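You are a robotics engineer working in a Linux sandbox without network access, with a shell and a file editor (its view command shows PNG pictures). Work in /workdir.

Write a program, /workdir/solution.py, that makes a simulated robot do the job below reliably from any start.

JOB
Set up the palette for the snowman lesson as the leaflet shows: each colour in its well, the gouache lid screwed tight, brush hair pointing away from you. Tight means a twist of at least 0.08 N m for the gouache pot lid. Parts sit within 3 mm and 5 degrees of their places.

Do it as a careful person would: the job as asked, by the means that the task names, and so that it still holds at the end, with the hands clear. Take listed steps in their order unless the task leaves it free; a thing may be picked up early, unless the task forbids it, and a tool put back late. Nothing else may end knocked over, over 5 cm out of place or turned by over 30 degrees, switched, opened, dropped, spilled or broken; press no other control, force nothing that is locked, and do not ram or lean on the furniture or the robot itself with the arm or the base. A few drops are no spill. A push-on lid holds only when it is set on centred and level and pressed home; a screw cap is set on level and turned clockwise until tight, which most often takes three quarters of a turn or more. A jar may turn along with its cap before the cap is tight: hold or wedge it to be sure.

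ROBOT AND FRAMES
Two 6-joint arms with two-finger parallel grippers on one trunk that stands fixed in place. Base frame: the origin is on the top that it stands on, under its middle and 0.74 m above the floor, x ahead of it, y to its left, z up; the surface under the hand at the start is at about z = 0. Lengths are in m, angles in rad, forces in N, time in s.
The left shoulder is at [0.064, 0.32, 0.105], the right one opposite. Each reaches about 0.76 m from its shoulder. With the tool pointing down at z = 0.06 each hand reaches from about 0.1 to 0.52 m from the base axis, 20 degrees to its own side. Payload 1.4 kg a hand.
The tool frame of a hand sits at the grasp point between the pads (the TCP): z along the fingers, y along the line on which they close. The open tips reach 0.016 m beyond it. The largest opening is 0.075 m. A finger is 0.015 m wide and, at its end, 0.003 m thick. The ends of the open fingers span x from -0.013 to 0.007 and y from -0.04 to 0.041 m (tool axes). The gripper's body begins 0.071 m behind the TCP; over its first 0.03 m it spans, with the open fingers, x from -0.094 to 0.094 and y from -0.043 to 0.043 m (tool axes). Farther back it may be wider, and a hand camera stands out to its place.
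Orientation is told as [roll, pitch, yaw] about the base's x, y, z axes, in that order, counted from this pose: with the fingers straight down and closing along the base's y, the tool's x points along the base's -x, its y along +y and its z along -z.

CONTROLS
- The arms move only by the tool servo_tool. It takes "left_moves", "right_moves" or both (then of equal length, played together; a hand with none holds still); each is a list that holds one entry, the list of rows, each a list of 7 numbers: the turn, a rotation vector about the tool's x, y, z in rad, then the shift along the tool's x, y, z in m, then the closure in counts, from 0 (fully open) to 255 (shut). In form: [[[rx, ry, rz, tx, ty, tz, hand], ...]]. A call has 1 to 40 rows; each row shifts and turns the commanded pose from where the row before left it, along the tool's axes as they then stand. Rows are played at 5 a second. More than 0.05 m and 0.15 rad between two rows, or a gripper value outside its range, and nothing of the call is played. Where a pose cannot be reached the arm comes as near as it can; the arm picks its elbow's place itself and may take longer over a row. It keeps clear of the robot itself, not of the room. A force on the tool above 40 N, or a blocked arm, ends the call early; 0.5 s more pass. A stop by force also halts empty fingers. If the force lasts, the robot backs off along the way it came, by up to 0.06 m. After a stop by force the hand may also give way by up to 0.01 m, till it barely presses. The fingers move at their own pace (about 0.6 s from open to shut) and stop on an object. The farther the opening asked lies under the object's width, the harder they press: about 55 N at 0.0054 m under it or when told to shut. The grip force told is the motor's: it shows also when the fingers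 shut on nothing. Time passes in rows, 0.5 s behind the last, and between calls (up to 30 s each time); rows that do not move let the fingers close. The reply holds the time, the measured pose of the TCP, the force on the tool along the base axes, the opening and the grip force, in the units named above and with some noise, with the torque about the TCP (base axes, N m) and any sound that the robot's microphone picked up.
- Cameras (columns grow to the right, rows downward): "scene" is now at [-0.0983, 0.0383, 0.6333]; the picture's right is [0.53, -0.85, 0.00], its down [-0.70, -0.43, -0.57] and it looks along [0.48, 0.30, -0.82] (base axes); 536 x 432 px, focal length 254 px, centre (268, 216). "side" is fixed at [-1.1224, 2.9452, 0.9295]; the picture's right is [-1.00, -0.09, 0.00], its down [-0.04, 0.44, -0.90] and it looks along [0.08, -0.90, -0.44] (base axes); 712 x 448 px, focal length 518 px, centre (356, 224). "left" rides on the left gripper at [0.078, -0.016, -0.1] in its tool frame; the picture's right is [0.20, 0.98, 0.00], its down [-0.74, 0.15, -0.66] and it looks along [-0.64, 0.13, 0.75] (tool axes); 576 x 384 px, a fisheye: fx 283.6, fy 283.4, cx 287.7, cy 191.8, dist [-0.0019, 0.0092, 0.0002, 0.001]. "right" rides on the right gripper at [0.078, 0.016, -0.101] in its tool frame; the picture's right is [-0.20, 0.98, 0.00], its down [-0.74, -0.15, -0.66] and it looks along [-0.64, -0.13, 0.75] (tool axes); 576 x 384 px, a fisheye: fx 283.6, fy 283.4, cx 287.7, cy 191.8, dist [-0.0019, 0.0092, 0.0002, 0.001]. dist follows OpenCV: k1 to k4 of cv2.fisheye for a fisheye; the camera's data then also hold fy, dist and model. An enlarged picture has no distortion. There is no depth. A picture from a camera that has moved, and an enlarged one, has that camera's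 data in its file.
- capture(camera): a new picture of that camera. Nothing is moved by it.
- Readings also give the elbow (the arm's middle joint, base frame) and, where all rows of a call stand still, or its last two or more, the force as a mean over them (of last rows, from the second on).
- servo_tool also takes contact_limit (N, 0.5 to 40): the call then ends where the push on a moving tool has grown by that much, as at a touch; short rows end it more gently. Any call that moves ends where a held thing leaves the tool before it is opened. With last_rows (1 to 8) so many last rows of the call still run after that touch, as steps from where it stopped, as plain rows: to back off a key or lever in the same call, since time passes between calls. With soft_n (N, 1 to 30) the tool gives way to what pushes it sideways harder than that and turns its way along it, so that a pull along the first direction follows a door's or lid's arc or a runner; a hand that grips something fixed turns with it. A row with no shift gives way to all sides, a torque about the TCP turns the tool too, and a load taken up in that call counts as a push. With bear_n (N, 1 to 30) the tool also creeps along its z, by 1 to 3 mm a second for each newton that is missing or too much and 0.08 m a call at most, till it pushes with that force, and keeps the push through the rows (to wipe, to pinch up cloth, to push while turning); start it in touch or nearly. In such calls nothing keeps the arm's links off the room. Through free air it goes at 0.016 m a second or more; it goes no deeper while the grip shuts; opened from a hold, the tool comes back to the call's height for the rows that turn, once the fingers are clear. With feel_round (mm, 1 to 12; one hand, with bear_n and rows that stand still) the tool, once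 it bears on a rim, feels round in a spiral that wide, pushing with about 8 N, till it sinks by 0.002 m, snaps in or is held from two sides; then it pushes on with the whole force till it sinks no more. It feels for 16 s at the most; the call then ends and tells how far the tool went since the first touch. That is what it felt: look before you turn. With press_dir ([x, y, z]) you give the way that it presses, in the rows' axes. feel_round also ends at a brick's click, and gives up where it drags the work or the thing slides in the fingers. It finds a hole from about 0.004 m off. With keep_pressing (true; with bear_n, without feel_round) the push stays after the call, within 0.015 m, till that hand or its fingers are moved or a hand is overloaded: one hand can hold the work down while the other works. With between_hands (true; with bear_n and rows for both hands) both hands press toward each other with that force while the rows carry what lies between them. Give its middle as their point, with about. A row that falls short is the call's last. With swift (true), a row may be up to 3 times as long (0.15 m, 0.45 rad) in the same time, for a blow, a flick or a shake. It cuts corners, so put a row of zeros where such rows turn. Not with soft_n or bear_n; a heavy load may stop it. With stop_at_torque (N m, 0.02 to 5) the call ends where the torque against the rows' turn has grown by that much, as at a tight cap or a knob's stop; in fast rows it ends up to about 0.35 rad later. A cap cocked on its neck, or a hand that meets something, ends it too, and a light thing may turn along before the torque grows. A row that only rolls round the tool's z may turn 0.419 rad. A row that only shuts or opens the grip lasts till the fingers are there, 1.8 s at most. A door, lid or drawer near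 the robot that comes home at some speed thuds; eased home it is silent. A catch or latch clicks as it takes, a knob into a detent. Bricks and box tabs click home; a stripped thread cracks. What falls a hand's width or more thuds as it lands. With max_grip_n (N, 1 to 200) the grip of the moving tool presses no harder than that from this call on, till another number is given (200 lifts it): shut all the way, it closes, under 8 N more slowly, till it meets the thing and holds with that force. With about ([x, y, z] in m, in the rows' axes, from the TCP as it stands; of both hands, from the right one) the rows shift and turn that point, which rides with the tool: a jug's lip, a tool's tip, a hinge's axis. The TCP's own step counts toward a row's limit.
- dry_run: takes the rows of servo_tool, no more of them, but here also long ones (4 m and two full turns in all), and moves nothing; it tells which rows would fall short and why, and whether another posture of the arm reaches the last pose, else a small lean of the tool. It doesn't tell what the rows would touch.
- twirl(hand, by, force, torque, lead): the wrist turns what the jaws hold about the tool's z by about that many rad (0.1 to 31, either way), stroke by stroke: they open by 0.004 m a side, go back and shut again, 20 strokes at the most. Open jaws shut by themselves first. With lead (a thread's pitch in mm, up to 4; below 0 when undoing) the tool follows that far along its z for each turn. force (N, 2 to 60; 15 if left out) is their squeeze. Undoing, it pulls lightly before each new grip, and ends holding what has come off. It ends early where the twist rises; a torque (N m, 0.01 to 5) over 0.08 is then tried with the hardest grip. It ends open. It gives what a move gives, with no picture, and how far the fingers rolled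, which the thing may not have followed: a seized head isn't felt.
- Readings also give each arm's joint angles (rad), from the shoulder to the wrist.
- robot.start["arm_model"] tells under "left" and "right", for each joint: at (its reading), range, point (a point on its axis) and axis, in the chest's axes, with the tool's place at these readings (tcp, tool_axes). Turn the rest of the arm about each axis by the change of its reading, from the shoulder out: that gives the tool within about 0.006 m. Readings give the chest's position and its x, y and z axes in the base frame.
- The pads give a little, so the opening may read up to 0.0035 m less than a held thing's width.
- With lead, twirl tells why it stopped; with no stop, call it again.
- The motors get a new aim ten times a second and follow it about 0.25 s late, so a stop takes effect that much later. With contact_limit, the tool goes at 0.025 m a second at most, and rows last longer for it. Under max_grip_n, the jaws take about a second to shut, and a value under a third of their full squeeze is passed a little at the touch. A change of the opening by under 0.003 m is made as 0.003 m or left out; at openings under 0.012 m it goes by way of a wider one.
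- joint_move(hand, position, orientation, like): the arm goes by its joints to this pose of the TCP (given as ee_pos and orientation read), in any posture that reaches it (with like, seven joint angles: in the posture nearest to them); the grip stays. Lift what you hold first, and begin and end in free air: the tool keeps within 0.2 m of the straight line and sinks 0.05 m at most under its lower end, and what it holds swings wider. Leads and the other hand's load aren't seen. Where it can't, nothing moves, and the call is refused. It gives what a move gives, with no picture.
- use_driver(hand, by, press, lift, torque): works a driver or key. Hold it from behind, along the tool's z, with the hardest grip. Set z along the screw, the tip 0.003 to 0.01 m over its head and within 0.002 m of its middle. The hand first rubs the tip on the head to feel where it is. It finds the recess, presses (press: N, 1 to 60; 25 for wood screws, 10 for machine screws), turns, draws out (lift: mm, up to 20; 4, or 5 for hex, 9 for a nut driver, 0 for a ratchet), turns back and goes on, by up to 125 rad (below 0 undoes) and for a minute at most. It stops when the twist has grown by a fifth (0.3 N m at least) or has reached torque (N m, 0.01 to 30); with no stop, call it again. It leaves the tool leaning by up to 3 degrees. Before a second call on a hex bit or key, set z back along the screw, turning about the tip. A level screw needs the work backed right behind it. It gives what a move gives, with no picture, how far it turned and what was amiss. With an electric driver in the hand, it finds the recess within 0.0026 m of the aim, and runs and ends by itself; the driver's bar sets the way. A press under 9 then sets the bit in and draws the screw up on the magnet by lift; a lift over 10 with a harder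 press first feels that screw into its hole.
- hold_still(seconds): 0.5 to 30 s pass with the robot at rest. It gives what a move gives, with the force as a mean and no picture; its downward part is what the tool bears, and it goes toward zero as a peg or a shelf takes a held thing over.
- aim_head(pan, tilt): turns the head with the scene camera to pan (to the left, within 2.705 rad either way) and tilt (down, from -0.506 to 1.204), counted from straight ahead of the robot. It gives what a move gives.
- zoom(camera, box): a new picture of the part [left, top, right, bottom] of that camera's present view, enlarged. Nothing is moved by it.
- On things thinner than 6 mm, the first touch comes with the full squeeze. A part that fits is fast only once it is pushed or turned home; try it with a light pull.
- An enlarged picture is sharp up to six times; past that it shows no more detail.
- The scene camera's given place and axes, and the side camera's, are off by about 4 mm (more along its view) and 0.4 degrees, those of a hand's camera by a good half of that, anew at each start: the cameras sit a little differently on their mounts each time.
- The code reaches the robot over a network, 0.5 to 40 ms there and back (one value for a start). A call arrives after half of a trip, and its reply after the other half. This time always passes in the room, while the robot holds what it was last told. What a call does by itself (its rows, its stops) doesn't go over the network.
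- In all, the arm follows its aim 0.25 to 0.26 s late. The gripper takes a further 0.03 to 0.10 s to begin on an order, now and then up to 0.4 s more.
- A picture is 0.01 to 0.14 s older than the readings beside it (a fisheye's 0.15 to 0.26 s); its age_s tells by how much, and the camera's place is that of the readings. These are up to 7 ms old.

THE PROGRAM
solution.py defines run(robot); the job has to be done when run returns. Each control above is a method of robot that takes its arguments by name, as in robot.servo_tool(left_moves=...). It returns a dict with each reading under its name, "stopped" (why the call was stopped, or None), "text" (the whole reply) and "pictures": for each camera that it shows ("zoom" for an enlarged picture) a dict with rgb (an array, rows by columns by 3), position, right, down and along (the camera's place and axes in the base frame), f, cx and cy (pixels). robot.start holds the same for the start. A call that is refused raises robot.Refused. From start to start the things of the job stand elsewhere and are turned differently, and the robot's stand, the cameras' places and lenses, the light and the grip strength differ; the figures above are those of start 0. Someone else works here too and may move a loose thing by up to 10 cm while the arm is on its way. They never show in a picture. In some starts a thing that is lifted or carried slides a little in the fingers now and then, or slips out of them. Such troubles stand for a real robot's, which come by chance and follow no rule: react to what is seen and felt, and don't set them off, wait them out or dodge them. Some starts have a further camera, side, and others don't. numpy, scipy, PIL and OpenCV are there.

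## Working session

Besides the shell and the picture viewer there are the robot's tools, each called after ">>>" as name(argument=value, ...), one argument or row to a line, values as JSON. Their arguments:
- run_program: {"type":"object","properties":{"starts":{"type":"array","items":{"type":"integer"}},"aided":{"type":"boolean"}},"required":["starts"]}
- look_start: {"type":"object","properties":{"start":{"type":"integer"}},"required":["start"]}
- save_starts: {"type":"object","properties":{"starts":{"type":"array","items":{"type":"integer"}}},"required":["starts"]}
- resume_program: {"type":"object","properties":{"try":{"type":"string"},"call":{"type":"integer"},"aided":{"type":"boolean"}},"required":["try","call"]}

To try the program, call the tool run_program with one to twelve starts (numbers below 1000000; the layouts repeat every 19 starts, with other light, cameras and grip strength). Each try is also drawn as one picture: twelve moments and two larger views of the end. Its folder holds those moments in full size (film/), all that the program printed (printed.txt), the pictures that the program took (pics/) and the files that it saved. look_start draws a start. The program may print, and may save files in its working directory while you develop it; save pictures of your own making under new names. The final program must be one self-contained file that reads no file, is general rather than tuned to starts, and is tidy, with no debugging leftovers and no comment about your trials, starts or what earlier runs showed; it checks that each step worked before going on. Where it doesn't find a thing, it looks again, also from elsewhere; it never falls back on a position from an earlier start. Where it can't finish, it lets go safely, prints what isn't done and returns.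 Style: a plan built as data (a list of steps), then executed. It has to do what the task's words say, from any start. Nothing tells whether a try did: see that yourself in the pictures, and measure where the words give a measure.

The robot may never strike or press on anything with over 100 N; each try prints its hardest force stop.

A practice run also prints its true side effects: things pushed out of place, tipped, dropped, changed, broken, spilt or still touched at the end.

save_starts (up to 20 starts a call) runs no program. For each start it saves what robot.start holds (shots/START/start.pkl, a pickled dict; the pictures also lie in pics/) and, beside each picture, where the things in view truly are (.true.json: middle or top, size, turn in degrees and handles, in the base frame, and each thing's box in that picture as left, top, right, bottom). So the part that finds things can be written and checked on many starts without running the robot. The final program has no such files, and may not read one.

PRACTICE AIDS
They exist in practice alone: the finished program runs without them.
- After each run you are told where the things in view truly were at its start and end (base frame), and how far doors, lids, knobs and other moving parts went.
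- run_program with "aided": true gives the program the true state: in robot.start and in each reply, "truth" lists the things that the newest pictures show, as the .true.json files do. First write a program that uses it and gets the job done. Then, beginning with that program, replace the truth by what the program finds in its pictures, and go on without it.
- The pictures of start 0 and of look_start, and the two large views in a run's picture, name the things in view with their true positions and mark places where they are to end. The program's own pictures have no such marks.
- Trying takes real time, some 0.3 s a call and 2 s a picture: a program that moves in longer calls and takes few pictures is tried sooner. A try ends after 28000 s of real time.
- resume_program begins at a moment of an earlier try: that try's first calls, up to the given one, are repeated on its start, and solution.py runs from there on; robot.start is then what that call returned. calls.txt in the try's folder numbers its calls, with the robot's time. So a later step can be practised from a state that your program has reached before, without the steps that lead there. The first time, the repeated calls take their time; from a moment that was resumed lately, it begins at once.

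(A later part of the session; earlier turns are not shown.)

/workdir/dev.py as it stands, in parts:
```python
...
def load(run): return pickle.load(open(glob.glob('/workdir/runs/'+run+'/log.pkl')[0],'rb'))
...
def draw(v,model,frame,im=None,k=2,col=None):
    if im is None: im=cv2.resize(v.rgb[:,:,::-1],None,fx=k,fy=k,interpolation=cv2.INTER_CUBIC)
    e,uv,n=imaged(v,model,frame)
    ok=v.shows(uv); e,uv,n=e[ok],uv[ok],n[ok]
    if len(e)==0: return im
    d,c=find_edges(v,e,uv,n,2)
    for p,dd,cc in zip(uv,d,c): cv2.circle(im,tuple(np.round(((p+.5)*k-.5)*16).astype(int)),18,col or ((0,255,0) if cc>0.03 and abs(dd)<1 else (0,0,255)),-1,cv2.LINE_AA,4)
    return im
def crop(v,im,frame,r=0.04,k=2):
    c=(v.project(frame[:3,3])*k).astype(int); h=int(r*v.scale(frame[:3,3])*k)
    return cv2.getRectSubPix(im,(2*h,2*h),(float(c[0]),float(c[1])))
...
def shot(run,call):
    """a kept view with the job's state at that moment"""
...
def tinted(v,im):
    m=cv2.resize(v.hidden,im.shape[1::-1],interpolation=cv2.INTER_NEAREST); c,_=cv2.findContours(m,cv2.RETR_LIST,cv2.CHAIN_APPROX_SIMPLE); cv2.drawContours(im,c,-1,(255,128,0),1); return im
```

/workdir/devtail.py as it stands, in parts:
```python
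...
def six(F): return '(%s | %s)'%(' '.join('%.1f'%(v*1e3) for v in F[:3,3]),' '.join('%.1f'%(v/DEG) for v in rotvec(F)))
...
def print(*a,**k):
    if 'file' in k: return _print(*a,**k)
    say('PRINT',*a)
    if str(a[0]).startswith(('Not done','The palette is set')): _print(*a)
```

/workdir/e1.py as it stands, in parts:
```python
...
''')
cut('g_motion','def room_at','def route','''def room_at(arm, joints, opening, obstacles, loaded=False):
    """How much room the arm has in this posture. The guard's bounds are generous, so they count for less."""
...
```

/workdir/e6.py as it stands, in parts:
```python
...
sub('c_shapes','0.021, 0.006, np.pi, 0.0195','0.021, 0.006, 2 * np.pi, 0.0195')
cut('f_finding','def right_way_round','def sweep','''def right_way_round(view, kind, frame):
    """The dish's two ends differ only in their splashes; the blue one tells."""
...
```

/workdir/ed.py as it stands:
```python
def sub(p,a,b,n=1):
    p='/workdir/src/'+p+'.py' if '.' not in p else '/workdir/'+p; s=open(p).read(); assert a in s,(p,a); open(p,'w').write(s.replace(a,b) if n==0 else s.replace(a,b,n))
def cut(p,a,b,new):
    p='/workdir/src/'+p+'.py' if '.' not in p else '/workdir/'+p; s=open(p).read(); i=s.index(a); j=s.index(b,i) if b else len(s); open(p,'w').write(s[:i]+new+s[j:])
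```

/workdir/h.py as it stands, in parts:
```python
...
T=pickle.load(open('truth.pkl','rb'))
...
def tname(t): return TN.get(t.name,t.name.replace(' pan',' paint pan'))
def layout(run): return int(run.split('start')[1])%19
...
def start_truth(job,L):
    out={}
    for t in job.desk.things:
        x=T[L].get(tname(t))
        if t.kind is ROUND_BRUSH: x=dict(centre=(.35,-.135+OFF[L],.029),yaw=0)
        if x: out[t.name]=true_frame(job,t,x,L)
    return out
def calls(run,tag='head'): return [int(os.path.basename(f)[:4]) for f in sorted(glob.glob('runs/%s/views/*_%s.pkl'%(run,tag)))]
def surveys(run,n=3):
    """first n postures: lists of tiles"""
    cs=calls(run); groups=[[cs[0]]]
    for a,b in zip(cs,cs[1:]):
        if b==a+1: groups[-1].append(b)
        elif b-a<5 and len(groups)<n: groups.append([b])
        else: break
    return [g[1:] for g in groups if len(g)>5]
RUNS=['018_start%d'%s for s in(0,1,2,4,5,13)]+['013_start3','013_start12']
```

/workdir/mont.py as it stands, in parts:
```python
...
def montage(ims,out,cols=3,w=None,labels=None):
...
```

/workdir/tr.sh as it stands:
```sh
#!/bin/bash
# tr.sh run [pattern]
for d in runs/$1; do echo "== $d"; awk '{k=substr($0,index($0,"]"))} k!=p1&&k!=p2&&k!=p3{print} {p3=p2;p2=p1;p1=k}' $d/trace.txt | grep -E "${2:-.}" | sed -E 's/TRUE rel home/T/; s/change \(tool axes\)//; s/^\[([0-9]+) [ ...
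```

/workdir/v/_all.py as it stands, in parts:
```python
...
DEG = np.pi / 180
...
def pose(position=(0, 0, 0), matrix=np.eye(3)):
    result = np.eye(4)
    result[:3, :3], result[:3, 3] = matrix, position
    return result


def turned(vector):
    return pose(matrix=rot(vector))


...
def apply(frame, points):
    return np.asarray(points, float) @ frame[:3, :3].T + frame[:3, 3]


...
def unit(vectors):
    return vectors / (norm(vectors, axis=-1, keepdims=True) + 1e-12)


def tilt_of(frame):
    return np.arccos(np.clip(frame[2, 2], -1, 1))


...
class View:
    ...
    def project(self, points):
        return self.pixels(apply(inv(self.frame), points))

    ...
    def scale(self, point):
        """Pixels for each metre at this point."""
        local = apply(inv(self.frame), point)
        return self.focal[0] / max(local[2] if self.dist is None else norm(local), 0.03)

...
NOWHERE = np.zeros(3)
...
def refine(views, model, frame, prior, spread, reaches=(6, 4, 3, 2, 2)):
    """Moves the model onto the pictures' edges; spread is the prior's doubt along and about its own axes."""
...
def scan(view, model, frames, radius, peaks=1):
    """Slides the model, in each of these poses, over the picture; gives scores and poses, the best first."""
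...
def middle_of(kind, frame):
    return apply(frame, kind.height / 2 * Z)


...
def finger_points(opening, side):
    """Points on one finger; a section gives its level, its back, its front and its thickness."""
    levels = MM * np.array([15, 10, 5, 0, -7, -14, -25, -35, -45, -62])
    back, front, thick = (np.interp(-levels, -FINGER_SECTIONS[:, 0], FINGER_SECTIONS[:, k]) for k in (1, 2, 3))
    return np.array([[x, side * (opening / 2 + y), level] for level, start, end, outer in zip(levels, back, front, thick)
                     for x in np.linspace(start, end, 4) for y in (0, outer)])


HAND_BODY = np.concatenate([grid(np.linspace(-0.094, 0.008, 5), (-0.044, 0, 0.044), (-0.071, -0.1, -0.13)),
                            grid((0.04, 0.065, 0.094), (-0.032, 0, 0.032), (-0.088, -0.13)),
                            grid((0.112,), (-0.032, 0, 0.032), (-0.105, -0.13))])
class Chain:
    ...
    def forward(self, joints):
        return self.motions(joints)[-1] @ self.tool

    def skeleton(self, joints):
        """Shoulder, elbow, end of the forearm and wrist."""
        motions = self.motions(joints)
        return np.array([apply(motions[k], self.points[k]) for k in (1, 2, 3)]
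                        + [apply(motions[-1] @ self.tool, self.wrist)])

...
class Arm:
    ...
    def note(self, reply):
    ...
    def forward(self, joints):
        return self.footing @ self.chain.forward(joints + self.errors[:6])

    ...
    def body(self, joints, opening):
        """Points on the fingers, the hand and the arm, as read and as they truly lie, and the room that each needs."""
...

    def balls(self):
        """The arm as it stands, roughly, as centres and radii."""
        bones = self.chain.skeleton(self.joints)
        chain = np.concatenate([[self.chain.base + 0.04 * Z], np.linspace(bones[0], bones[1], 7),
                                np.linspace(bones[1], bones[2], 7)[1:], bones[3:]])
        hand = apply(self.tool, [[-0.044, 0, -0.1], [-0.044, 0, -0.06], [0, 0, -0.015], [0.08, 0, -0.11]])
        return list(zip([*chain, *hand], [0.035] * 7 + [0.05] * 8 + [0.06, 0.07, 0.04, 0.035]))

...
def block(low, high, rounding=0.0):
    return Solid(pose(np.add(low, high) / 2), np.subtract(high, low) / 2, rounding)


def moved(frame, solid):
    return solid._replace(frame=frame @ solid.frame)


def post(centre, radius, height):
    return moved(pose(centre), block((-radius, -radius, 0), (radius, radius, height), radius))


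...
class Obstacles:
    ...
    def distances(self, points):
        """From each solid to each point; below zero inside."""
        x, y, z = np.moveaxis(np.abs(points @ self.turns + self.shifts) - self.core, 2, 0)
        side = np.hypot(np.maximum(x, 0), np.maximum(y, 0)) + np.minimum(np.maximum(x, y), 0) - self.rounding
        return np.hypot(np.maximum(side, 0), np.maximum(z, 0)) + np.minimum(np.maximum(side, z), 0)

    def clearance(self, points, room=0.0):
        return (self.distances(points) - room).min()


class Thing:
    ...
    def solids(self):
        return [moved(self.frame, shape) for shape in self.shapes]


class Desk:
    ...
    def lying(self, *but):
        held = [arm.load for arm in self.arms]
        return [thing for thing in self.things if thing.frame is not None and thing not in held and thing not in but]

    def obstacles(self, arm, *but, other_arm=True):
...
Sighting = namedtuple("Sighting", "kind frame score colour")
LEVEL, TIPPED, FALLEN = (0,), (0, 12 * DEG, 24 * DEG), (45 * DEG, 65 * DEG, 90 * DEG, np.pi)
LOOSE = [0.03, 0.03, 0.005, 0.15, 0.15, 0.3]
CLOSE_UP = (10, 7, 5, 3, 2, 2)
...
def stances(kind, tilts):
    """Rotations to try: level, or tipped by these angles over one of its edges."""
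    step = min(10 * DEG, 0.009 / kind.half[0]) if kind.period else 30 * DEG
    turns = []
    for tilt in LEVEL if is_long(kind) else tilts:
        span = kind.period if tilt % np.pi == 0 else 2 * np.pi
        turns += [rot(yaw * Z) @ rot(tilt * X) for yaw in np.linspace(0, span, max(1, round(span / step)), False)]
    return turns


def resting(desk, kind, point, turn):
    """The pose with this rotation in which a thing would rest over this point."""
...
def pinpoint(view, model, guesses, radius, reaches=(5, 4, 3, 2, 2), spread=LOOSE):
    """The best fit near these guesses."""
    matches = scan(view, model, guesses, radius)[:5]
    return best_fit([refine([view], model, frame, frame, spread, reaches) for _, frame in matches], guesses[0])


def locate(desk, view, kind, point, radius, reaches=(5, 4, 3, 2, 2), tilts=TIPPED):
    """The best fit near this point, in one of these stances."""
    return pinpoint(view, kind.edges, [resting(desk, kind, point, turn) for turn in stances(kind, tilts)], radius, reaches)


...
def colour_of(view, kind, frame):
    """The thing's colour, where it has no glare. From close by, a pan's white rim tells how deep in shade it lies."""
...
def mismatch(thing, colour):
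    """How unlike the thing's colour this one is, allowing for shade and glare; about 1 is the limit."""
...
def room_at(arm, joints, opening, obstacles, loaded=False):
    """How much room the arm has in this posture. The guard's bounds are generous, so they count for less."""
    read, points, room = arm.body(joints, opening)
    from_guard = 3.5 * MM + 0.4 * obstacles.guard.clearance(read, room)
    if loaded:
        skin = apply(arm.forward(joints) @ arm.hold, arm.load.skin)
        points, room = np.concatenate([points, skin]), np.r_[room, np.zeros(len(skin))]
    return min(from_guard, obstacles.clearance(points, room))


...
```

```bash
cd /workdir && grep -n -E "STEP" runs/018_start13/trace.txt | sed -n 8,16p | cut -c1-100; ./tr.sh 018_start13 | awk '/STEP put the sienna/{f=1} f{print} /STEP put the rose/{exit}' | grep -v -E "^[0-9]+ (learn|palette|fingers)" | head -70
```

```text
129:[188 336s 583] STEP put the cobalt pan in its place done
145:[208 363s 622] STEP put the violet pan in its place done
168:[245 428s 724] STEP put the grey pan in its place done
184:[265 457s 768] STEP put the sienna pan in its place done
208:[300 542s 931] STEP put the red pan in its place done
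250:[374 834s 1526] STEP put the rose pan in its place FAILED
273:[411 904s 1623] STEP put the black pan in its place done
306:[453 954s 1715] STEP put the mixing dish in its place done
322:[473 980s 1762] STEP put the gouache pot in its place done
265 STEP put the sienna pan in its place done
265 CHECKPOINT put the sienna pan in its place
265 plan red pan None
265 TROUBLE in advance : no hand gets at the red pan
269 head palette 0.96 (354.5 -317.5 23.0 | 0.0 0.0 -0.1)
279 swept; missing [] tilted []
279 plan red pan right cost 0.2 slant 1/0 open 50 home True skew 0 to (282.4 -331.3 14.0 | 0.0 0.0 89.9)
282 examine red pan moved [-0.1 2.2 2.] 1.2 deg tilt 0.5 z 10.8 score 0.89 ERR [0.4 1.8 1.8]
285 miss [0.2 0.3 1.] [-0. -0.2 0.1] F [0.2, 1.1, 0.6] 
287 picked red pan w 33.6 16.1
289 load 0.90/0.79 [-2.6 -0.6 3.] [-0.1 0.3 0.2] y -0.6 w 33.6 T [1. -1. 42.] yaw -1.0 tilt 0
292 miss [-0.9 0.5 0.] [0. -0.1 0.1] F [0.4, -0.3, 1.3] T [-1. 2. 17.] yaw 0.0 tilt 1
293 load 0.80/0.80 [-0.3 0.2 -0.] [0.1 -0. 0.1] y -0.3 w 33.6 T [-1. 2. 17.] yaw 0.0 tilt 1
294 miss [-0.4 -0. 0.] [0.1 0. 0.1] F [-0.4, 0.1, 0.1] T [-1. 1. 14.] yaw 0.0 tilt 1
295 miss [-1. 0.5 1.1] [0.1 -0.1 0.1] F [0.7, -1.0, 2.3] T [-1. 1. 7.] yaw 0.0 tilt 1
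296 miss [-0.3 -0.3 0.2] [-0.1 -0.2 0.1] F [0.2, -0.5, 0.0] T [-1. 1. 1.] yaw 0.0 tilt 1
300 CONFIRMED red pan 0.86 (-0.4 0.6 0.6 | 0.0 0.2 0.1) T [-1. 0. 0.] yaw 0.0 tilt 0
300 STEP put the red pan in its place done
300 CHECKPOINT put the red pan in its place
300 plan rose pan right cost 3.3 slant 24/10 open 56 home True skew 34 to (282.3 -375.3 14.0 | 0.0 0.0 -0.1)
302 examine rose pan moved [-1. 1. 2.6] 0.6 deg tilt 1.3 z 2.9 score 0.95 ERR [-1.7 1.5 2.9]
305 miss [3.1 1.2 5.9] [-0.3 -0.1 0.3] F [0.5, 0.9, 1.1] STOP 
305 TROUBLE in grasp : the fingers met something on the way to the rose pan
306 plan rose pan left cost 2.8 slant 11/10 open 41 home False skew 0 to (145.0 12.9 0.0 | 0.0 0.0 0.0)
309 examine rose pan moved [-1.7 -4.3 2.8] 1.6 deg tilt 2.3 z 5.7 score 0.86 ERR [-3.4 -2.8 5.7]
309 plan rose pan None
309 TROUBLE in advance : no hand gets at the rose pan
314 head palette 0.96 (354.5 -317.5 23.0 | 0.0 0.0 -0.1)
324 swept; missing [] tilted []
324 plan rose pan left cost 3.5 slant 31/30 open 41 home False skew 0 to (235.0 -17.3 9.0 | 0.0 0.0 60.0)
328 examine rose pan moved [-2.3 -2.2 4.4] 0.9 deg tilt 0.6 z 4.7 score 0.89 ERR [-3. -1.8 4.7]
328 plan rose pan left cost 5.6 slant 47/50 open 56 home False skew 43 to (235.0 -17.3 9.0 | 0.0 0.0 150.0)
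330 examine rose pan moved [-0.4 -0.7 -2.4] 0.9 deg tilt 1.0 z 2.3 score 0.86 ERR [-3.4 -2.6 2.3]
330 plan rose pan None
330 TROUBLE in advance : no hand gets at the rose pan
335 head palette 0.96 (354.5 -317.5 23.0 | 0.0 0.0 -0.1)
345 swept; missing [] tilted []
345 plan rose pan left cost 3.5 slant 31/30 open 41 home False skew 0 to (235.0 -17.3 9.0 | 0.0 0.0 60.0)
349 examine rose pan moved [-2.7 -2.5 4.] 1.0 deg tilt 1.2 z 4.3 score 0.86 ERR [-3.4 -2.1 4.3]
349 plan rose pan left cost 5.6 slant 48/50 open 56 home False skew 43 to (235.0 -17.3 9.0 | 0.0 0.0 150.0)
351 examine rose pan moved [0.1 0.1 -1.6] 1.1 deg tilt 1.2 z 2.7 score 0.83 ERR [-3.2 -2. 2.7]
351 plan rose pan None
351 TROUBLE in advance : no hand gets at the rose pan
356 head palette 0.96 (354.5 -317.5 23.0 | 0.0 0.0 -0.1)
366 swept; missing [] tilted []
366 plan rose pan left cost 3.5 slant 31/30 open 41 home False skew 0 to (235.0 -17.3 9.0 | 0.0 0.0 60.0)
370 examine rose pan moved [-2.9 -1.8 4.] 1.3 deg tilt 0.2 z 4.3 score 0.89 ERR [-3.6 -1.4 4.3]
373 miss [10. 11.1 25.1] [-0.2 0.3 -0.1] F [0.3, 0.6, -0.1] STOP 
373 TROUBLE in grasp : the fingers met something on the way to the rose pan
374 STEP put the rose pan in its place FAILED
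```

```bash
cd /workdir && grep STOPPED runs/018_*/trace.txt | cut -c1-330 | head -20; python - <<'EOF'
from h import *
for n,x in T[13].items():
    if any(k in n for k in('rose','red','pot','dipp')): print(n,x)
v,job=shot('018_start13',302); im=cv2.resize(v.rgb[:,:,::-1],None,fx=2,fy=2)
v2,_=shot('018_start13',309); v3,_=shot('018_start13',328)
c=[c for c in calls('018_start13') if 314<c<325]
best=min(c,key=lambda c:norm(shot('018_start13',c)[0].project(job.things['rose pan'].middle)/shot('018_start13',c)[0].size-.5))
montage([im,v2.rgb[:,:,::-1],v3.rgb[:,:,::-1],shot('018_start13',best)[0].rgb[:,:,::-1]],'v/a.png',2,650)
for t in job.desk.lying():
    if not t.placed: print(t.name,six(t.frame))
print(job.arms[0].errors.round(3),job.arms[1].errors.round(3))
EOF
```

```text
runs/018_start1/trace.txt:[525 1224s 2289]    STOPPED stopped in row 4 (left hand): the held thing left the tool; the commanded pose is now the measured one
runs/018_start2/trace.txt:[181 314s 560]    STOPPED stopped in row 26 (left hand): the held thing left the tool; the commanded pose is now the measured one
red paint pan {'name': 'red paint pan', 'centre': [0.437, -0.086, 0.02], 'size': [0.034, 0.034, 0.022], 'yaw': -2.0, 'tilt': 0, 'foot_top_z': [0.009, 0.031], 'box': [-35, 76, 5, 126]}
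rose paint pan {'name': 'rose paint pan', 'centre': [0.042, -0.174, 0.011], 'size': [0.034, 0.034, 0.022], 'yaw': -63.0, 'tilt': 0, 'foot_top_z': [0.0, 0.022]}
steel dipper {'name': 'steel dipper', 'centre': [0.44, -0.618, 0.032], 'size': [0.05, 0.05, 0.046], 'yaw': 85.0, 'tilt': 0, 'foot_top_z': [0.009, 0.055]}
square gouache pot {'name': 'square gouache pot', 'centre': [0.215, -0.098, 0.032], 'size': [0.036, 0.036, 0.046], 'yaw': -74.0, 'tilt': 0, 'foot_top_z': [0.009, 0.055]}
rose pan (45.8 -175.4 0.3 | 0.9 0.9 26.4)
black pan (416.0 84.1 9.0 | -1.1 -1.6 2.1)
mixing dish (305.0 -588.4 7.4 | 0.2 -0.1 0.0)
gouache pot (222.2 -100.0 4.9 | 1.2 -0.3 16.8)
dipper (444.2 -621.5 8.7 | -0.2 -0.0 -0.0)
lid (48.7 -76.1 1.2 | -1.6 -1.3 0.0)
wash brush (354.7 -679.1 23.2 | 1.0 -0.4 0.4)
round brush (366.7 -756.8 6.3 | 0.2 -1.0 1.1)
[-0.003  0.002  0.     0.011 -0.003 -0.029  0.007 -0.004  0.001 -0.002 -0.   ] [ 0.004  0.006 -0.005 -0.074  0.011  0.054 -0.005 -0.013  0.004 -0.001  0.   ]
```

View /workdir/v/a.png

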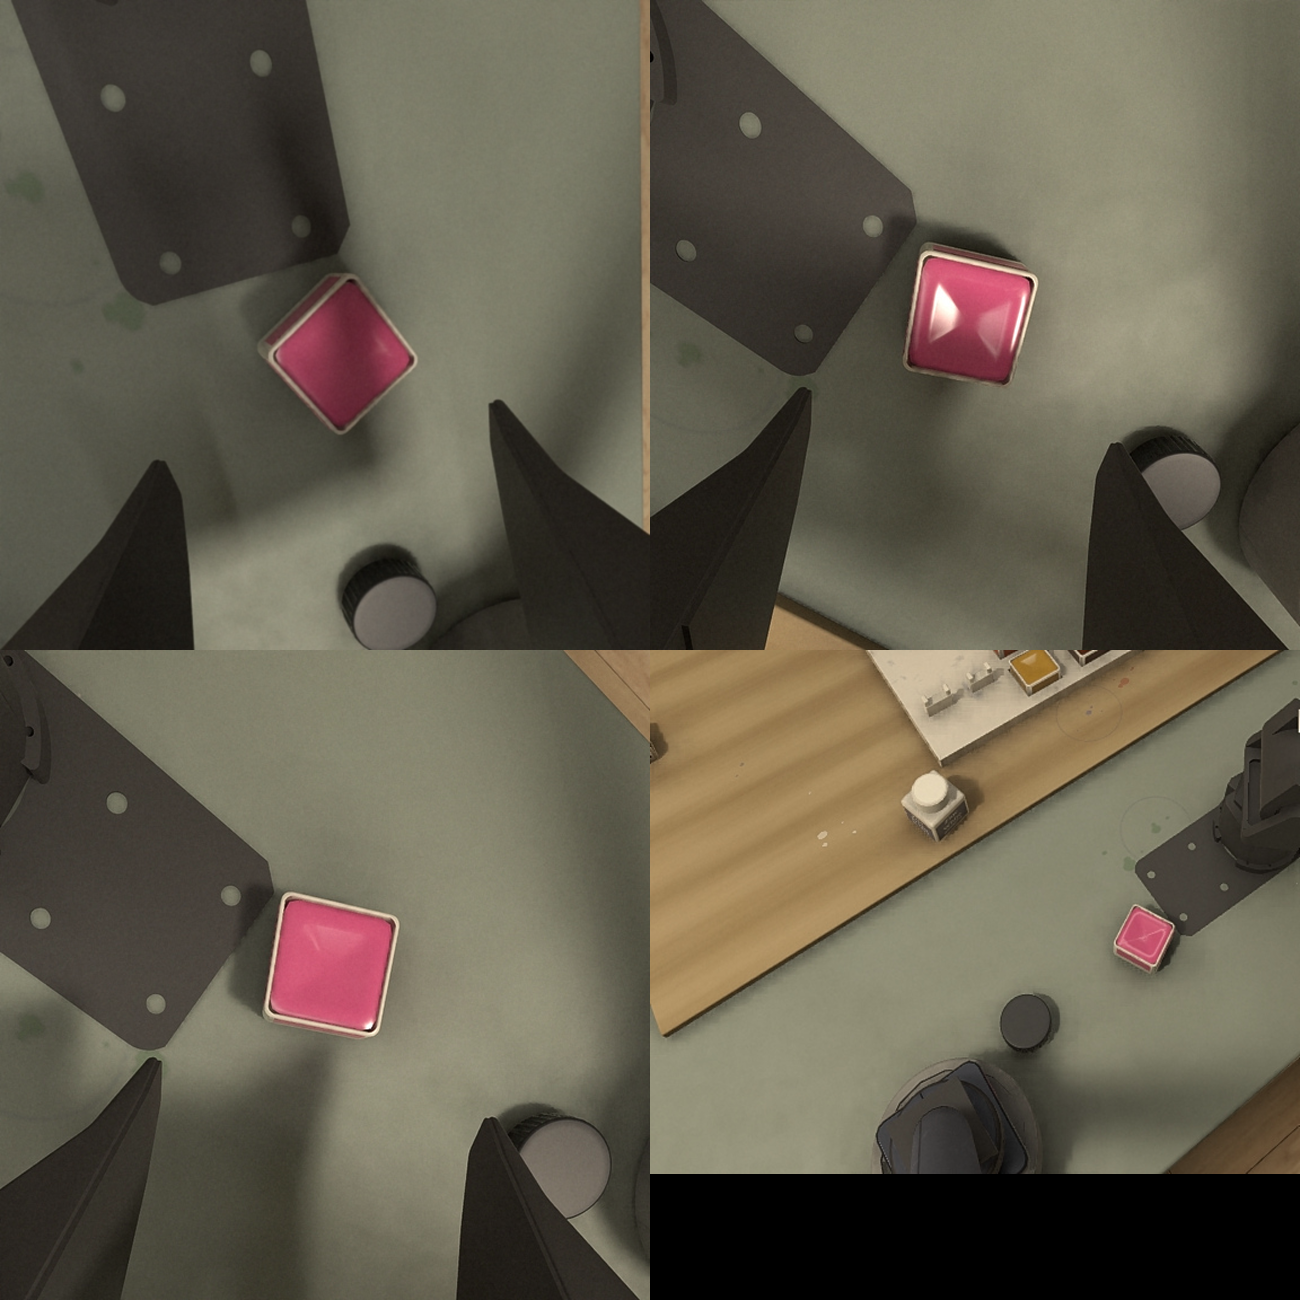

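```bash
cd /workdir && python - <<'EOF'
from h import *
import glob
for run in RUNS[:6]:
    log=pickle.load(open('runs/%s/log.pkl'%run,'rb'))
    for n,name,k,r in log:
        if 'out of reach' in r.get('text',''):
            l=[x for x in r['text'].splitlines() if 'reach' in x]
            s='left' if 'left_moves' in k else 'right'
            print(run,n,s,len(k[s+'_moves'][0]),l[0][:260],r[s+'_ee_pos'],r[s+'_orientation'],r[s+'_width'])
EOF
cat t34.py
```

```text
018_start13 373 left 9 left hand out of reach, approached as far as the arm can: row 2 (row 2: the arm would meet the robot's body; short by 0.003 m and 0.0 rad) [0.0604, -0.1558, 0.0638] [-0.217, 0.545, 0.476] 0.0454
from dev import *
import re
class R: start=pickle.load(open('runs/016_start4/start.pkl','rb'))
arm=Arm(R,'left'); edge=[]
for run,op in(('016_start4',.041),('015_start4',.075)):
  for path,t in pickle.load(open('runs/%s/dry.pkl'%run,'rb')):
    m=re.search(r'\(row (\d+): ([^;]*); short by ([\d.]+) m and ([\d.]+)',t)
    if m and 'body' in m[2]: edge.append((path[int(m[1])-1],op,run))
for l in open('runs/017_start13/trace.txt'):
    w=l.split(']')[1].split(); op,h,z=map(float,w[:3])
    for spin,r in zip(np.arange(-1.8,1.81,.3),w[3:]): edge.append((arm.solve(polar(arm,h,int(r)/1e3,z,0)@turned(spin*Z),0),op,'017'))
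B=[arm.body(j,op) for j,op,_ in edge]; tag=np.array([e[2] for e in edge])
for solids in ([block((-.045,-.109,0),(.045,.109,.066)),post(NOWHERE,.064,.15)],[block((-.045,-.109,0),(.045,.109,.066)),post(NOWHERE,.064,.15),post(NOWHERE,.02,.2)],[block((-.045,-.109,0),(.045,.109,.066)),post(NOWHERE,.066,.16),post(NOWHERE,.03,.2)]):
    O=Obstacles([moved(pose(arm.chain.base),s) for s in solids]+[moved(pose((.06,-.3,0)),s) for s in solids]+MAST)
    c=np.array([O.clearance(*b) for b in B])*1e3
    for t in set(tag): print(t,np.percentile(c[tag==t],[5,25,50,75,90,97,100]).round(0))
    print()
for k in np.argsort(-c)[:10]: print(tag[k],c[k].round(),edge[k][0].round(2),six(arm.forward(edge[k][0])),O.distances(B[k][0]).min(1).argmin())
```

```bash
cd /workdir && python - <<'EOF'
from h import *
log=pickle.load(open('runs/018_start13/log.pkl','rb'))
for n,name,k,r in log:
    if n in(303,304,305,371,372,373):
        print(n,name,{a:b for a,b in k.items() if 'moves' not in a},r['stopped']); print('    ',r['text'].splitlines()[0][:200]); 
        s='left' if 'left_moves' in k else 'right'; print('    ',r[s+'_ee_pos'],r[s+'_orientation'],r[s+'_width'],r[s+'_contact_force'],np.round(r[s+'_joint angles'],2))
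v,job=shot('018_start13',370); arm=job.arms[0]
r=[x[3] for x in log if x[0]==373][0]; arm.note(r)
read,true,room=arm.body(arm.joints,arm.opening); D=job.desk.guard.distances(read)-room
print(D.min(1).round(4)); i=np.unravel_index(D.argmin(),D.shape); print(i,read[i[1]],len(read))
EOF
```

```text
303 servo_tool {} None
     clock: 556.8
     [0.0782, -0.1713, 0.0891] [0.428, 0.279, 1.683] 0.0634 [0.0, -0.2, 0.1] [ 1.23  0.02  0.    2.11  1.44  1.3  -0.45]
304 servo_tool {} None
     clock: 558.6
     [0.0692, -0.1776, 0.0653] [0.426, 0.281, 1.688] 0.0544 [1.0, -0.1, -0.7] [ 1.26  0.02  0.    2.21  1.34  1.29 -0.42]
305 servo_tool {'contact_limit': 8} stopped in row 7 (right hand): the force on the tool changed by as much as was asked; the commanded pose now lies on the row's line, as far along as the tool got
     clock: 560.5
     [0.064, -0.1828, 0.0459] [0.422, 0.283, 1.684] 0.0544 [0.5, 0.9, 1.1] [ 1.28  0.03  0.    2.29  1.25  1.29 -0.4 ]
371 servo_tool {} None
     clock: 830.3
     [0.0701, -0.145, 0.0849] [-0.217, 0.541, 0.48] 0.049 [-1.4, 1.8, -1.4] [1.3  0.34 0.   1.81 0.64 1.1  1.92]
372 servo_tool {} None
     clock: 831.8
     [0.0612, -0.1553, 0.0646] [-0.217, 0.545, 0.476] 0.0454 [0.4, 0.0, 0.3] [1.32 0.39 0.   1.82 0.56 1.11 1.95]
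373 servo_tool {'contact_limit': 8} None
     clock: 832.7
     [0.0604, -0.1558, 0.0638] [-0.217, 0.545, 0.476] 0.0454 [0.3, 0.6, -0.1] [1.33 0.39 0.   1.83 0.55 1.11 1.95]
[0.0679 0.034  0.2076 0.1508 0.125  0.0055 0.0506 0.0926]
(np.int64(5), np.int64(87)) [ 0.06365256 -0.18551469  0.0595179 ] 239
```

```bash
cd /workdir && python - <<'EOF'
from h import *
log=pickle.load(open('runs/018_start13/log.pkl','rb'))
v,job=shot('018_start13',302); arm=job.arms[1]; t=job.things['rose pan']
f=pinpoint(v,t.kind.edges,[t.frame],.02,CLOSE_UP); t.frame=f.frame; print(six(f.frame),f.score, 'tool',six(arm.tool))
for c in(304,305):
    r=[x[3] for x in log if x[0]==c][0]; arm.note(r)
    read,true,room=arm.body(arm.joints,arm.opening)
    n=len(finger_points(arm.opening,1))
    D=Obstacles(t.solids()).distances(true)[0]; print(c,'to pan',D[:n].min().round(4),D[n:2*n].min().round(4),'tips',apply(inv(t.frame),true[[0,6,n,n+6]]).round(4))
    box=Obstacles([moved(pose(arm.chain.base+arm.errors[8:]),block((-.036,-.1,0),(.036,.1,.058))),moved(pose(arm.chain.base+arm.errors[8:]),post(NOWHERE,.055,.14))]); D=box.distances(true); print('   to box',D.min(1).round(4),D.argmin(1),true[D[0].argmin()].round(3), 'guard',job.desk.guard.clearance(read,room))
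EOF
```

```text
(44.4 -174.3 2.6 | 0.7 1.7 26.7) 0.9469917811923182 tool (71.1 -160.9 78.8 | 110.4 -110.5 -6.4)
304 to pan 0.0239 0.0166 tips [[-0.0105  0.0189  0.0458]
 [-0.016   0.0065  0.0493]
 [ 0.0349 -0.0058  0.0288]
 [ 0.0294 -0.0182  0.0323]]
   to box [0.0239 0.0248] [ 87 219] [ 0.082 -0.178  0.033] guard 0.0019544872359637394
305 to pan 0.0042 0.0081 tips [[-0.0169  0.0163  0.0262]
 [-0.0224  0.0039  0.0297]
 [ 0.0284 -0.0086  0.0093]
 [ 0.0229 -0.021   0.0128]]
   to box [0.0186 0.0106] [ 87 219] [ 0.077 -0.183  0.014] guard -0.003346503391905911
```

```bash
cd /workdir && python - <<'EOF'
from h import *
log=pickle.load(open('runs/018_start13/log.pkl','rb'))
v,job=shot('018_start13',302); arm=job.arms[1]
r=[x[3] for x in log if x[0]==305][0]; arm.note(r)
read,true,room=arm.body(arm.joints,arm.opening)
B=arm.chain.skeleton(arm.joints); print(B-arm.chain.base); print(arm.chain.points-arm.chain.base, arm.chain.axes)
H=turned(-np.arctan2(*(B[3]-arm.chain.base)[1::-1])*Z)
print(apply(H,B-arm.chain.base).round(3))
print(apply(H,true[205:229]-arm.chain.base-arm.errors[8:]).round(3).tolist())
print(apply(H,read[205:229]-arm.chain.base).round(3).tolist())
print(apply(H,true[160:205:3]-arm.chain.base-arm.errors[8:]).round(3).tolist())
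EOF
ls runs/018_start13 runs/018_start13/film; sed -n 300,308p runs/018_start13/calls.txt | cut -c1-200
```

```text
[[0.00570445 0.01916949 0.105     ]
 [0.00789776 0.02661314 0.36890194]
 [0.0710707  0.23809462 0.24676357]
 [0.06232563 0.20887281 0.17930233]]
[[0.     0.     0.0641]
 [0.02   0.0001 0.105 ]
 [0.1326 0.0006 0.3438]
 [0.3835 0.0016 0.3699]
 [0.4223 0.0018 0.2955]
 [0.3824 0.0017 0.2606]] [[ 0.          0.          1.        ]
 [-0.00419996  0.99999118  0.        ]
 [-0.00419996  0.99999118  0.        ]
 [-0.00419996  0.99999118  0.        ]
 [-0.99994699 -0.0042002   0.00940044]
 [-0.00939956  0.00229989 -0.99995318]]
[[ 0.02   0.     0.105]
 [ 0.028  0.     0.369]
 [ 0.248 -0.     0.247]
 [ 0.218 -0.     0.179]]
[[0.122, -0.018, 0.114], [0.136, -0.028, 0.152], [0.115, 0.011, 0.125], [0.129, 0.001, 0.163], [0.107, 0.04, 0.136], [0.121, 0.03, 0.174], [0.099, -0.026, 0.12], [0.113, -0.037, 0.158], [0.092, 0.003, 0.131], [0.106, -0.008, 0.169], [0.084, 0.032, 0.142], [0.098, 0.022, 0.18], [0.073, -0.036, 0.127], [0.087, -0.046, 0.165], [0.065, -0.007, 0.138], [0.079, -0.017, 0.176], [0.058, 0.023, 0.149], [0.072, 0.012, 0.187], [0.062, -0.046, 0.147], [0.07, -0.052, 0.17], [0.055, -0.017, 0.158], [0.063, -0.023, 0.181], [0.047, 0.012, 0.169], [0.055, 0.006, 0.192]]
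[[0.121, -0.038, 0.122], [0.138, -0.05, 0.158], [0.113, -0.01, 0.134], [0.129, -0.022, 0.171], [0.105, 0.018, 0.147], [0.121, 0.007, 0.184], [0.099, -0.048, 0.129], [0.115, -0.059, 0.165], [0.091, -0.019, 0.141], [0.107, -0.031, 0.178], [0.083, 0.009, 0.154], [0.099, -0.003, 0.191], [0.073, -0.059, 0.137], [0.09, -0.07, 0.173], [0.065, -0.03, 0.149], [0.082, -0.042, 0.186], [0.057, -0.002, 0.162], [0.074, -0.014, 0.199], [0.064, -0.07, 0.157], [0.074, -0.077, 0.178], [0.056, -0.042, 0.169], [0.066, -0.049, 0.191], [0.048, -0.013, 0.182], [0.058, -0.02, 0.204]]
[[0.242, 0.02, 0.062], [0.231, 0.06, 0.077], [0.221, 0.1, 0.092], [0.218, 0.011, 0.068], [0.208, 0.051, 0.083], [0.197, 0.091, 0.098], [0.195, 0.003, 0.074], [0.185, 0.043, 0.089], [0.174, 0.083, 0.104], [0.172, -0.006, 0.081], [0.161, 0.035, 0.096], [0.151, 0.075, 0.111], [0.149, -0.014, 0.087], [0.138, 0.026, 0.102], [0.128, 0.066, 0.117]]
runs/018_start13:
calls.txt
film
film.png
log.pkl
pics
printed.txt
solution.py
start.pkl
states
trace.txt
views

runs/018_start13/film:
00_0s.png
01_48s.png
02_86s.png
03_121s.png
04_175s.png
05_219s.png
06_319s.png
07_395s.png
08_576s.png
09_732s.png
10_972s.png
11_1033s.png
300 542.5 s zoom
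301 555.4 s servo_tool
302 555.5 s zoom
303 556.8 s servo_tool
304 558.6 s servo_tool
305 560.5 s servo_tool
306 562.2 s servo_tool
307 576.1 s servo_tool
308 582.5 s servo_tool
```

```bash
cd /workdir && ./tr.sh 018_start0 | awk '/STEP put the red pan/{f=1} f{print} /STEP put the rose/{exit}' | grep -v -E "^[0-9]+ (learn|palette|fingers|head)" | head -50; ./tr.sh 018_start1 | awk '/STEP put the rose pan/{f=1} f{print} /STEP put the black/{exit}' | grep -v -E "^[0-9]+ (learn|palette|fingers|head)" | head -50
```

```text
1054 STEP put the red pan in its place done
1054 CHECKPOINT put the red pan in its place
1054 plan rose pan right cost 5.0 slant 27/40 open 61 home False skew 24 to (111.1 48.7 5.8 | 0.0 31.3 177.3)
1057 examine rose pan moved [1.4 -4.6 -6.4] 96.4 deg tilt 178.7 z 32.6 score 0.62 ERR [255.5 -424.6 10.6]
1057 plan rose pan None
1057 TROUBLE in advance : no hand gets at the rose pan
1070 swept; missing ['lemon pan', 'lid'] tilted [('rose pan', 82), ('gouache pot', 89)]
1070 plan rose pan right cost 5.0 slant 27/40 open 61 home False skew 24 to (111.1 48.7 5.8 | 0.0 31.3 177.3)
1073 examine rose pan moved [1.1 -4.6 -7.4] 98.6 deg tilt 178.7 z 31.7 score 0.72 ERR [255.1 -424.7 9.7]
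1073 plan rose pan None
1073 plan mixing dish left cost 0.8 slant 2/0 open 72 home False skew 0 to (111.1 52.5 0.0 | 0 0 -90.0)
1076 examine mixing dish moved [2.6 2.2 3.8] 0.9 deg tilt 1.3 z 11.2 score 0.79 ERR [-1. -1. 1.7]
1079 miss [-0.5 -0.4 0.5] [-0. 0.1 -0.1] F [0.5, 0.5, 0.7] 
1081 picked mixing dish w 55.8 16.6
1083 load 0.73/0.79 [0.5 -0. -0.1] [0.4 -0.7 -0.2] y 0.1 w 55.8 T [-239. -204. 38.5] yaw -90.0 tilt 1
1085 miss [0.4 -0.6 1.6] [-0.1 0.1 0.] F [0.8, 0.9, -2.2] T [-238. -205. -8.5] yaw -90.0 tilt 1
1086 miss [0.4 -0.8 11.6] [-0.1 0.2 0.1] F [1.0, -0.1, 0.9] STOP T [-238. -205. -13.5] yaw -90.0 tilt 1
1089 plan rose pan None
1089 plan wash brush None
1089 TROUBLE in advance : no hand gets at the wash brush
1102 swept; missing ['lemon pan', 'lid'] tilted [('rose pan', 175), ('gouache pot', 30)]
1102 plan rose pan None
1102 plan gouache pot right cost 2.9 slant 8/30 open 75 home False skew 38 to (230.9 -7.8 9.0 | 0 0 -150.0)
1105 TROUBLE in examine : the gouache pot is not where it was seen
1106 plan mixing dish left cost 0.8 slant 2/0 open 72 home False skew 0 to (291.0 22.0 9.0 | 0.0 0.0 0.0)
1109 examine mixing dish moved [-1.6 -0. 2.1] 1.3 deg tilt 2.8 z 2.7 score 0.83 ERR [-2.1 0.2 2.2]
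1112 miss [-0.7 0. -0.4] [-0. 0.1 -0.2] F [0.2, -0.1, 0.1] 
1114 picked mixing dish w 56.0 16.5
1116 load 0.69/0.78 [-1. 0.1 -1.6] [-0.1 -0.1 -0.2] y 0.1 w 56.0 T [-58. -234. 39.5] yaw 0.0 tilt 2
1118 miss [0.4 0.4 1.3] [-0.1 -0. 0.3] F [0.1, 0.1, -1.6] T [-59. -233. 0.5] yaw 0.0 tilt 2
1119 miss [-0.1 1.1 11.5] [-0.1 0. 0.1] F [0.5, 1.1, 0.0] STOP T [-59. -232. -4.5] yaw 0.0 tilt 2
1122 plan rose pan None
1122 TROUBLE in advance : no hand gets at the rose pan
1123 STEP put the rose pan in its place FAILED
503 STEP put the rose pan in its place FAILED
503 CHECKPOINT put the rose pan in its place
503 plan black pan left cost 11.3 slant 47/40 open 65 home False skew 43 to (134.2 85.6 17.0 | 23.5 87.8 -23.5)
505 examine black pan moved [4. 12.5 -6.1] 3.9 deg tilt 177.0 z 40.9 score 0.57 ERR [-211.6 -557.2 13.]
505 plan black pan None
505 TROUBLE in advance : no hand gets at the black pan
518 swept; missing [] tilted [('sienna pan', 66), ('rose pan', 87), ('black pan', 178)]
518 plan black pan left cost 11.4 slant 47/40 open 65 home False skew 43 to (149.1 59.6 17.0 | 90.7 52.4 -90.7)
520 examine black pan moved [1.5 13. -2.5] 9.4 deg tilt 172.9 z 44.0 score 0.57 ERR [-213.7 -556.5 16.1]
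523 miss [-0.8 -0.2 0.2] [-0.1 0.1 -0.1] F [0.7, 0.8, 1.6] 
525 STOPPED stopped in row 4 (left hand): the held thing left the tool; the commanded pose is now the measured one
525 TROUBLE in pick : the black pan has slipped out of the fingers
539 swept; missing [] tilted [('sienna pan', 93), ('rose pan', 87), ('black pan', 177)]
539 plan black pan None
539 plan gouache pot left cost 0.8 slant 1/0 open 52 home False skew 0 to (143.6 50.1 0.0 | 0 0 -90.0)
541 examine gouache pot moved [-4. -3.4 3.6] 2.8 deg tilt 1.7 z 7.3 score 0.63 ERR [-0.4 1. -1.7]
544 miss [-0.5 -0.4 0.8] [-0. -0.1 0.] F [0.2, 0.2, 0.7] 
546 picked gouache pot w 36.0 18.0
548 load 0.80/0.72 [-3.2 -1.2 1.3] [-0.1 -4. 0.1] y -1.2 w 35.6 T [-156. -83. 38.] yaw -180.0 tilt 3
550 miss [-0.7 1.1 -0.4] [-0.2 0.1 -0.] F [-0.4, -0.7, -0.3] T [-155. -79. -9.] yaw -179.0 tilt 0
551 miss [-0.8 0.6 9.7] [-0.3 0. -0.1] F [0.0, 0.1, -0.6] STOP T [-154. -80. -14.] yaw -179.0 tilt 0
554 plan black pan None
554 plan lid left cost 0.8 slant 1/0 open 50 home False skew 0 to (143.8 110.1 0.0 | 0.0 0.0 30.0)
556 examine lid moved [-2.2 2.6 1.7] 0.7 deg tilt 1.0 z 2.0 score 0.90 
559 miss [-0.5 0.2 1.5] [0. -0.2 0.3] F [-0.4, -0.3, 0.4] 
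561 picked lid w 33.8 17.2
564 load 0.80/0.74 [1.1 -1.5 3.2] [1. 1.7 0.] y -1.3 w 33.8 
566 miss [-0.4 0.2 -0.7] [0.2 -0.2 -0.1] F [0.7, -0.2, 0.5] 
567 miss [-0.1 0.4 11.4] [0.2 -0.2 0.] F [-0.5, 0.0, -0.3] STOP 
570 plan black pan None
570 TROUBLE in advance : no hand gets at the black pan
584 swept; missing [] tilted [('sienna pan', 93), ('rose pan', 87), ('black pan', 179)]
584 plan black pan left cost 10.6 slant 41/50 open 57 home False skew 17 to (192.8 110.0 26.0 | -69.3 69.3 -69.3)
586 examine black pan moved [14.1 16.2 -0.9] 2.0 deg tilt 177.5 z 45.8 score 0.75 ERR [-200.2 -553.2 17.8]
588 examine black pan moved [0.9 0.1 -4.7] 1.7 deg tilt 178.0 z 41.1 score 0.74 ERR [-199.3 -553.2 13.1]
588 plan black pan None
588 TROUBLE in advance : no hand gets at the black pan
589 STEP put the black pan in its place FAILED
```

```bash
cd /workdir && cat > e7.py <<'EOF'
from ed import *
sub('f_finding','(45 * DEG, 65 * DEG, 90 * DEG, np.pi)','(45 * DEG, 65 * DEG, 90 * DEG)')
sub('f_finding','kind.period if tilt % np.pi == 0 else 2 * np.pi','2 * np.pi if tilt else kind.period')
sub('d_arm','''    def balls(self):''','''    def from_itself(self, joints):
        """How far the hand keeps from the upper arm."""
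        shoulder, elbow = self.chain.skeleton(joints + self.errors[:6])[:2]
        offsets, bone = apply(self.chain.forward(joints + self.errors[:6]), HAND_BODY) - shoulder, unit(elbow - shoulder)
        return norm(offsets - np.maximum(offsets @ bone, 0)[:, None] * bone, axis=1).min() - 0.042

    def balls(self):''')
sub('g_motion','return min(from_guard, obstacles.clearance(points, room))','return min(from_guard, obstacles.clearance(points, room), arm.from_itself(joints))')
EOF
python e7.py && export OMP_NUM_THREADS=1 && time python t41.py
```

```text
018_start0 3/3 48+27s goua:1mm/9deg dipp:8mm/1deg lid:[ 7.4 63.   1. ]
018_start1 2/2 41+14s blac:567mm/52deg lid:[14.1 48.   0.7]
018_start2 1/1 38+43s lemo:11mm/2deg grey:hunch 18mm/51deg blac:9mm/3deg mixi:8mm/1deg goua:hunch 2mm/1deg lid:[36.4 16.4  1.9]
018_start4 3/3 45+41s lemo:hunch 3mm/5deg coba:4mm/7deg lid:[21.  36.8  1.8]
018_start5 1/3 40+0s grey:8mm/3deg red :9mm/4deg lid:[19.  16.8  1.7]
018_start13 1/1 37+0s lid:[ 4.9 -7.6  0.8]
013_start3 1/1 37+29s lemo:9mm/2deg mixi:8mm/1deg goua:hunch 305mm/78deg lid:[20.9 -8.   2. ]
013_start12 1/3 39+0s mixi:8mm/1deg lid:[15.9 -5.3  1.1]
real	4m2.105s
user	7m52.508s
sys	0m1.078s
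```

```bash
cd /workdir && export OMP_NUM_THREADS=1 && cat > t47.py <<'EOF'
"""t47 run:name ... crops of head tiles round the true place, with best fits"""
from h import *
ims=[]
for a in sys.argv[1:]:
    run,name=a.split(':'); G=surveys(run); job=shot(run,G[0][0])[1]; tr=start_truth(job,layout(run)); t=next(t for t in job.desk.things if name in t.name); F=tr[t.name]; m=middle_of(t.kind,F)
    print(a,T[layout(run)].get(tname(t)),six(F))
    for g in G:
        vs=[shot(run,c)[0] for c in g]; v=min(vs,key=lambda v:norm(v.project(m)/v.size-.5))
        lv=scan(v,t.kind.edges,[resting(job.desk,t.kind,m,R) for R in stances(t.kind,LEVEL)],.02)[0]
        f=locate(job.desk,v,t.kind,m,.016); f2=locate(job.desk,v,t.kind,m,.016,tilts=FALLEN); f0=refine([v],t.kind.edges,F,F,LOOSE,(5,4,3,2,2))
        print('   scan %.2f'%lv[0],*['| %.2f/%.2f mis %.2f d %.0f tilt %.0f'%(x.score,x.seen,mismatch(t,colour_of(v,t.kind,x.frame)),norm(middle_of(t.kind,x.frame)-m)*1e3,tilt_of(x.frame)/DEG) for x in(f0,f,f2)],'scale %.0f'%v.scale(m))
        ims.append(crop(v,tinted(v,draw(v,t.kind.edges,f.frame,k=4)),pose(m),.045,4))
montage(ims,'v/a.png',4,400)
EOF
python t47.py 018_start1:black 018_start2:grey 013_start3:pot 018_start2:pot 018_start4:lemon
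```

```text
018_start1:black {'name': 'black paint pan', 'centre': [0.474, 0.744, 0.017], 'size': [0.034, 0.034, 0.022], 'yaw': 0.0, 'tilt': 25, 'foot_top_z': [0.0, 0.034]} (479.3 743.7 7.0 | -25.0 0.0 -0.1)
   scan 0.59 | 0.79/1.00 mis 0.60 d 5 tilt 24 | 0.87/1.00 mis 0.62 d 11 tilt 28 | 0.60/1.00 mis 0.72 d 8 tilt 35 scale 1087
   scan 0.59 | 0.79/1.00 mis 0.69 d 5 tilt 24 | 0.86/1.00 mis 0.69 d 11 tilt 28 | 0.60/1.00 mis 0.69 d 8 tilt 35 scale 1087
018_start2:grey {'name': 'grey paint pan', 'centre': [0.526, 0.207, 0.019], 'size': [0.034, 0.034, 0.022], 'yaw': -45.0, 'tilt': 22, 'foot_top_z': [-0.001, 0.038]} (527.7 209.2 8.8 | -8.6 20.9 -44.7)
   scan 0.60 | 0.88/1.00 mis 0.06 d 5 tilt 22 | 0.90/1.00 mis 0.04 d 14 tilt 23 | 0.62/1.00 mis 0.11 d 6 tilt 65 scale 1058
013_start3:pot {'name': 'square gouache pot', 'centre': [0.163, 0.244, 0.028], 'size': [0.036, 0.036, 0.046], 'yaw': -20.0, 'tilt': 16, 'foot_top_z': [0.0, 0.056]} (172.9 247.6 5.9 | 2.8 -15.8 -19.7)
   scan 0.64 | 0.73/1.00 mis 1.10 d 3 tilt 14 | 0.73/1.00 mis 1.10 d 4 tilt 14 | 0.49/1.00 mis 0.87 d 20 tilt 90 scale 1101
018_start2:pot {'name': 'square gouache pot', 'centre': [0.081, 0.109, 0.023], 'size': [0.036, 0.036, 0.046], 'yaw': -48.0, 'tilt': 0, 'foot_top_z': [0.0, 0.046]} (86.5 113.0 0.0 | 0.0 0.0 -48.2)
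   scan 0.92 | 0.73/1.00 mis 0.91 d 2 tilt 1 | 0.73/1.00 mis 0.90 d 2 tilt 1 | 0.51/1.00 mis 1.48 d 16 tilt 83 scale 1179
018_start4:lemon {'name': 'lemon paint pan', 'centre': [0.486, 0.699, 0.02], 'size': [0.034, 0.034, 0.022], 'yaw': 173.0, 'tilt': 0, 'foot_top_z': [0.009, 0.031], 'box': [293, 289, 321, 307]} (494.2 699.2 9.0 | 0.0 0.0 173.0)
   scan 0.88 | 0.59/1.00 mis 0.63 d 2 tilt 2 | 0.60/1.00 mis 0.64 d 2 tilt 2 | 0.34/1.00 mis 0.59 d 15 tilt 43 scale 1110
   scan 0.88 | 0.60/1.00 mis 0.64 d 2 tilt 3 | 0.61/1.00 mis 0.64 d 1 tilt 3 | 0.35/1.00 mis 0.56 d 15 tilt 43 scale 1110
   scan 0.88 | 0.59/1.00 mis 0.64 d 2 tilt 2 | 0.61/1.00 mis 0.64 d 2 tilt 2 | 0.34/1.00 mis 0.56 d 15 tilt 42 scale 1110
```

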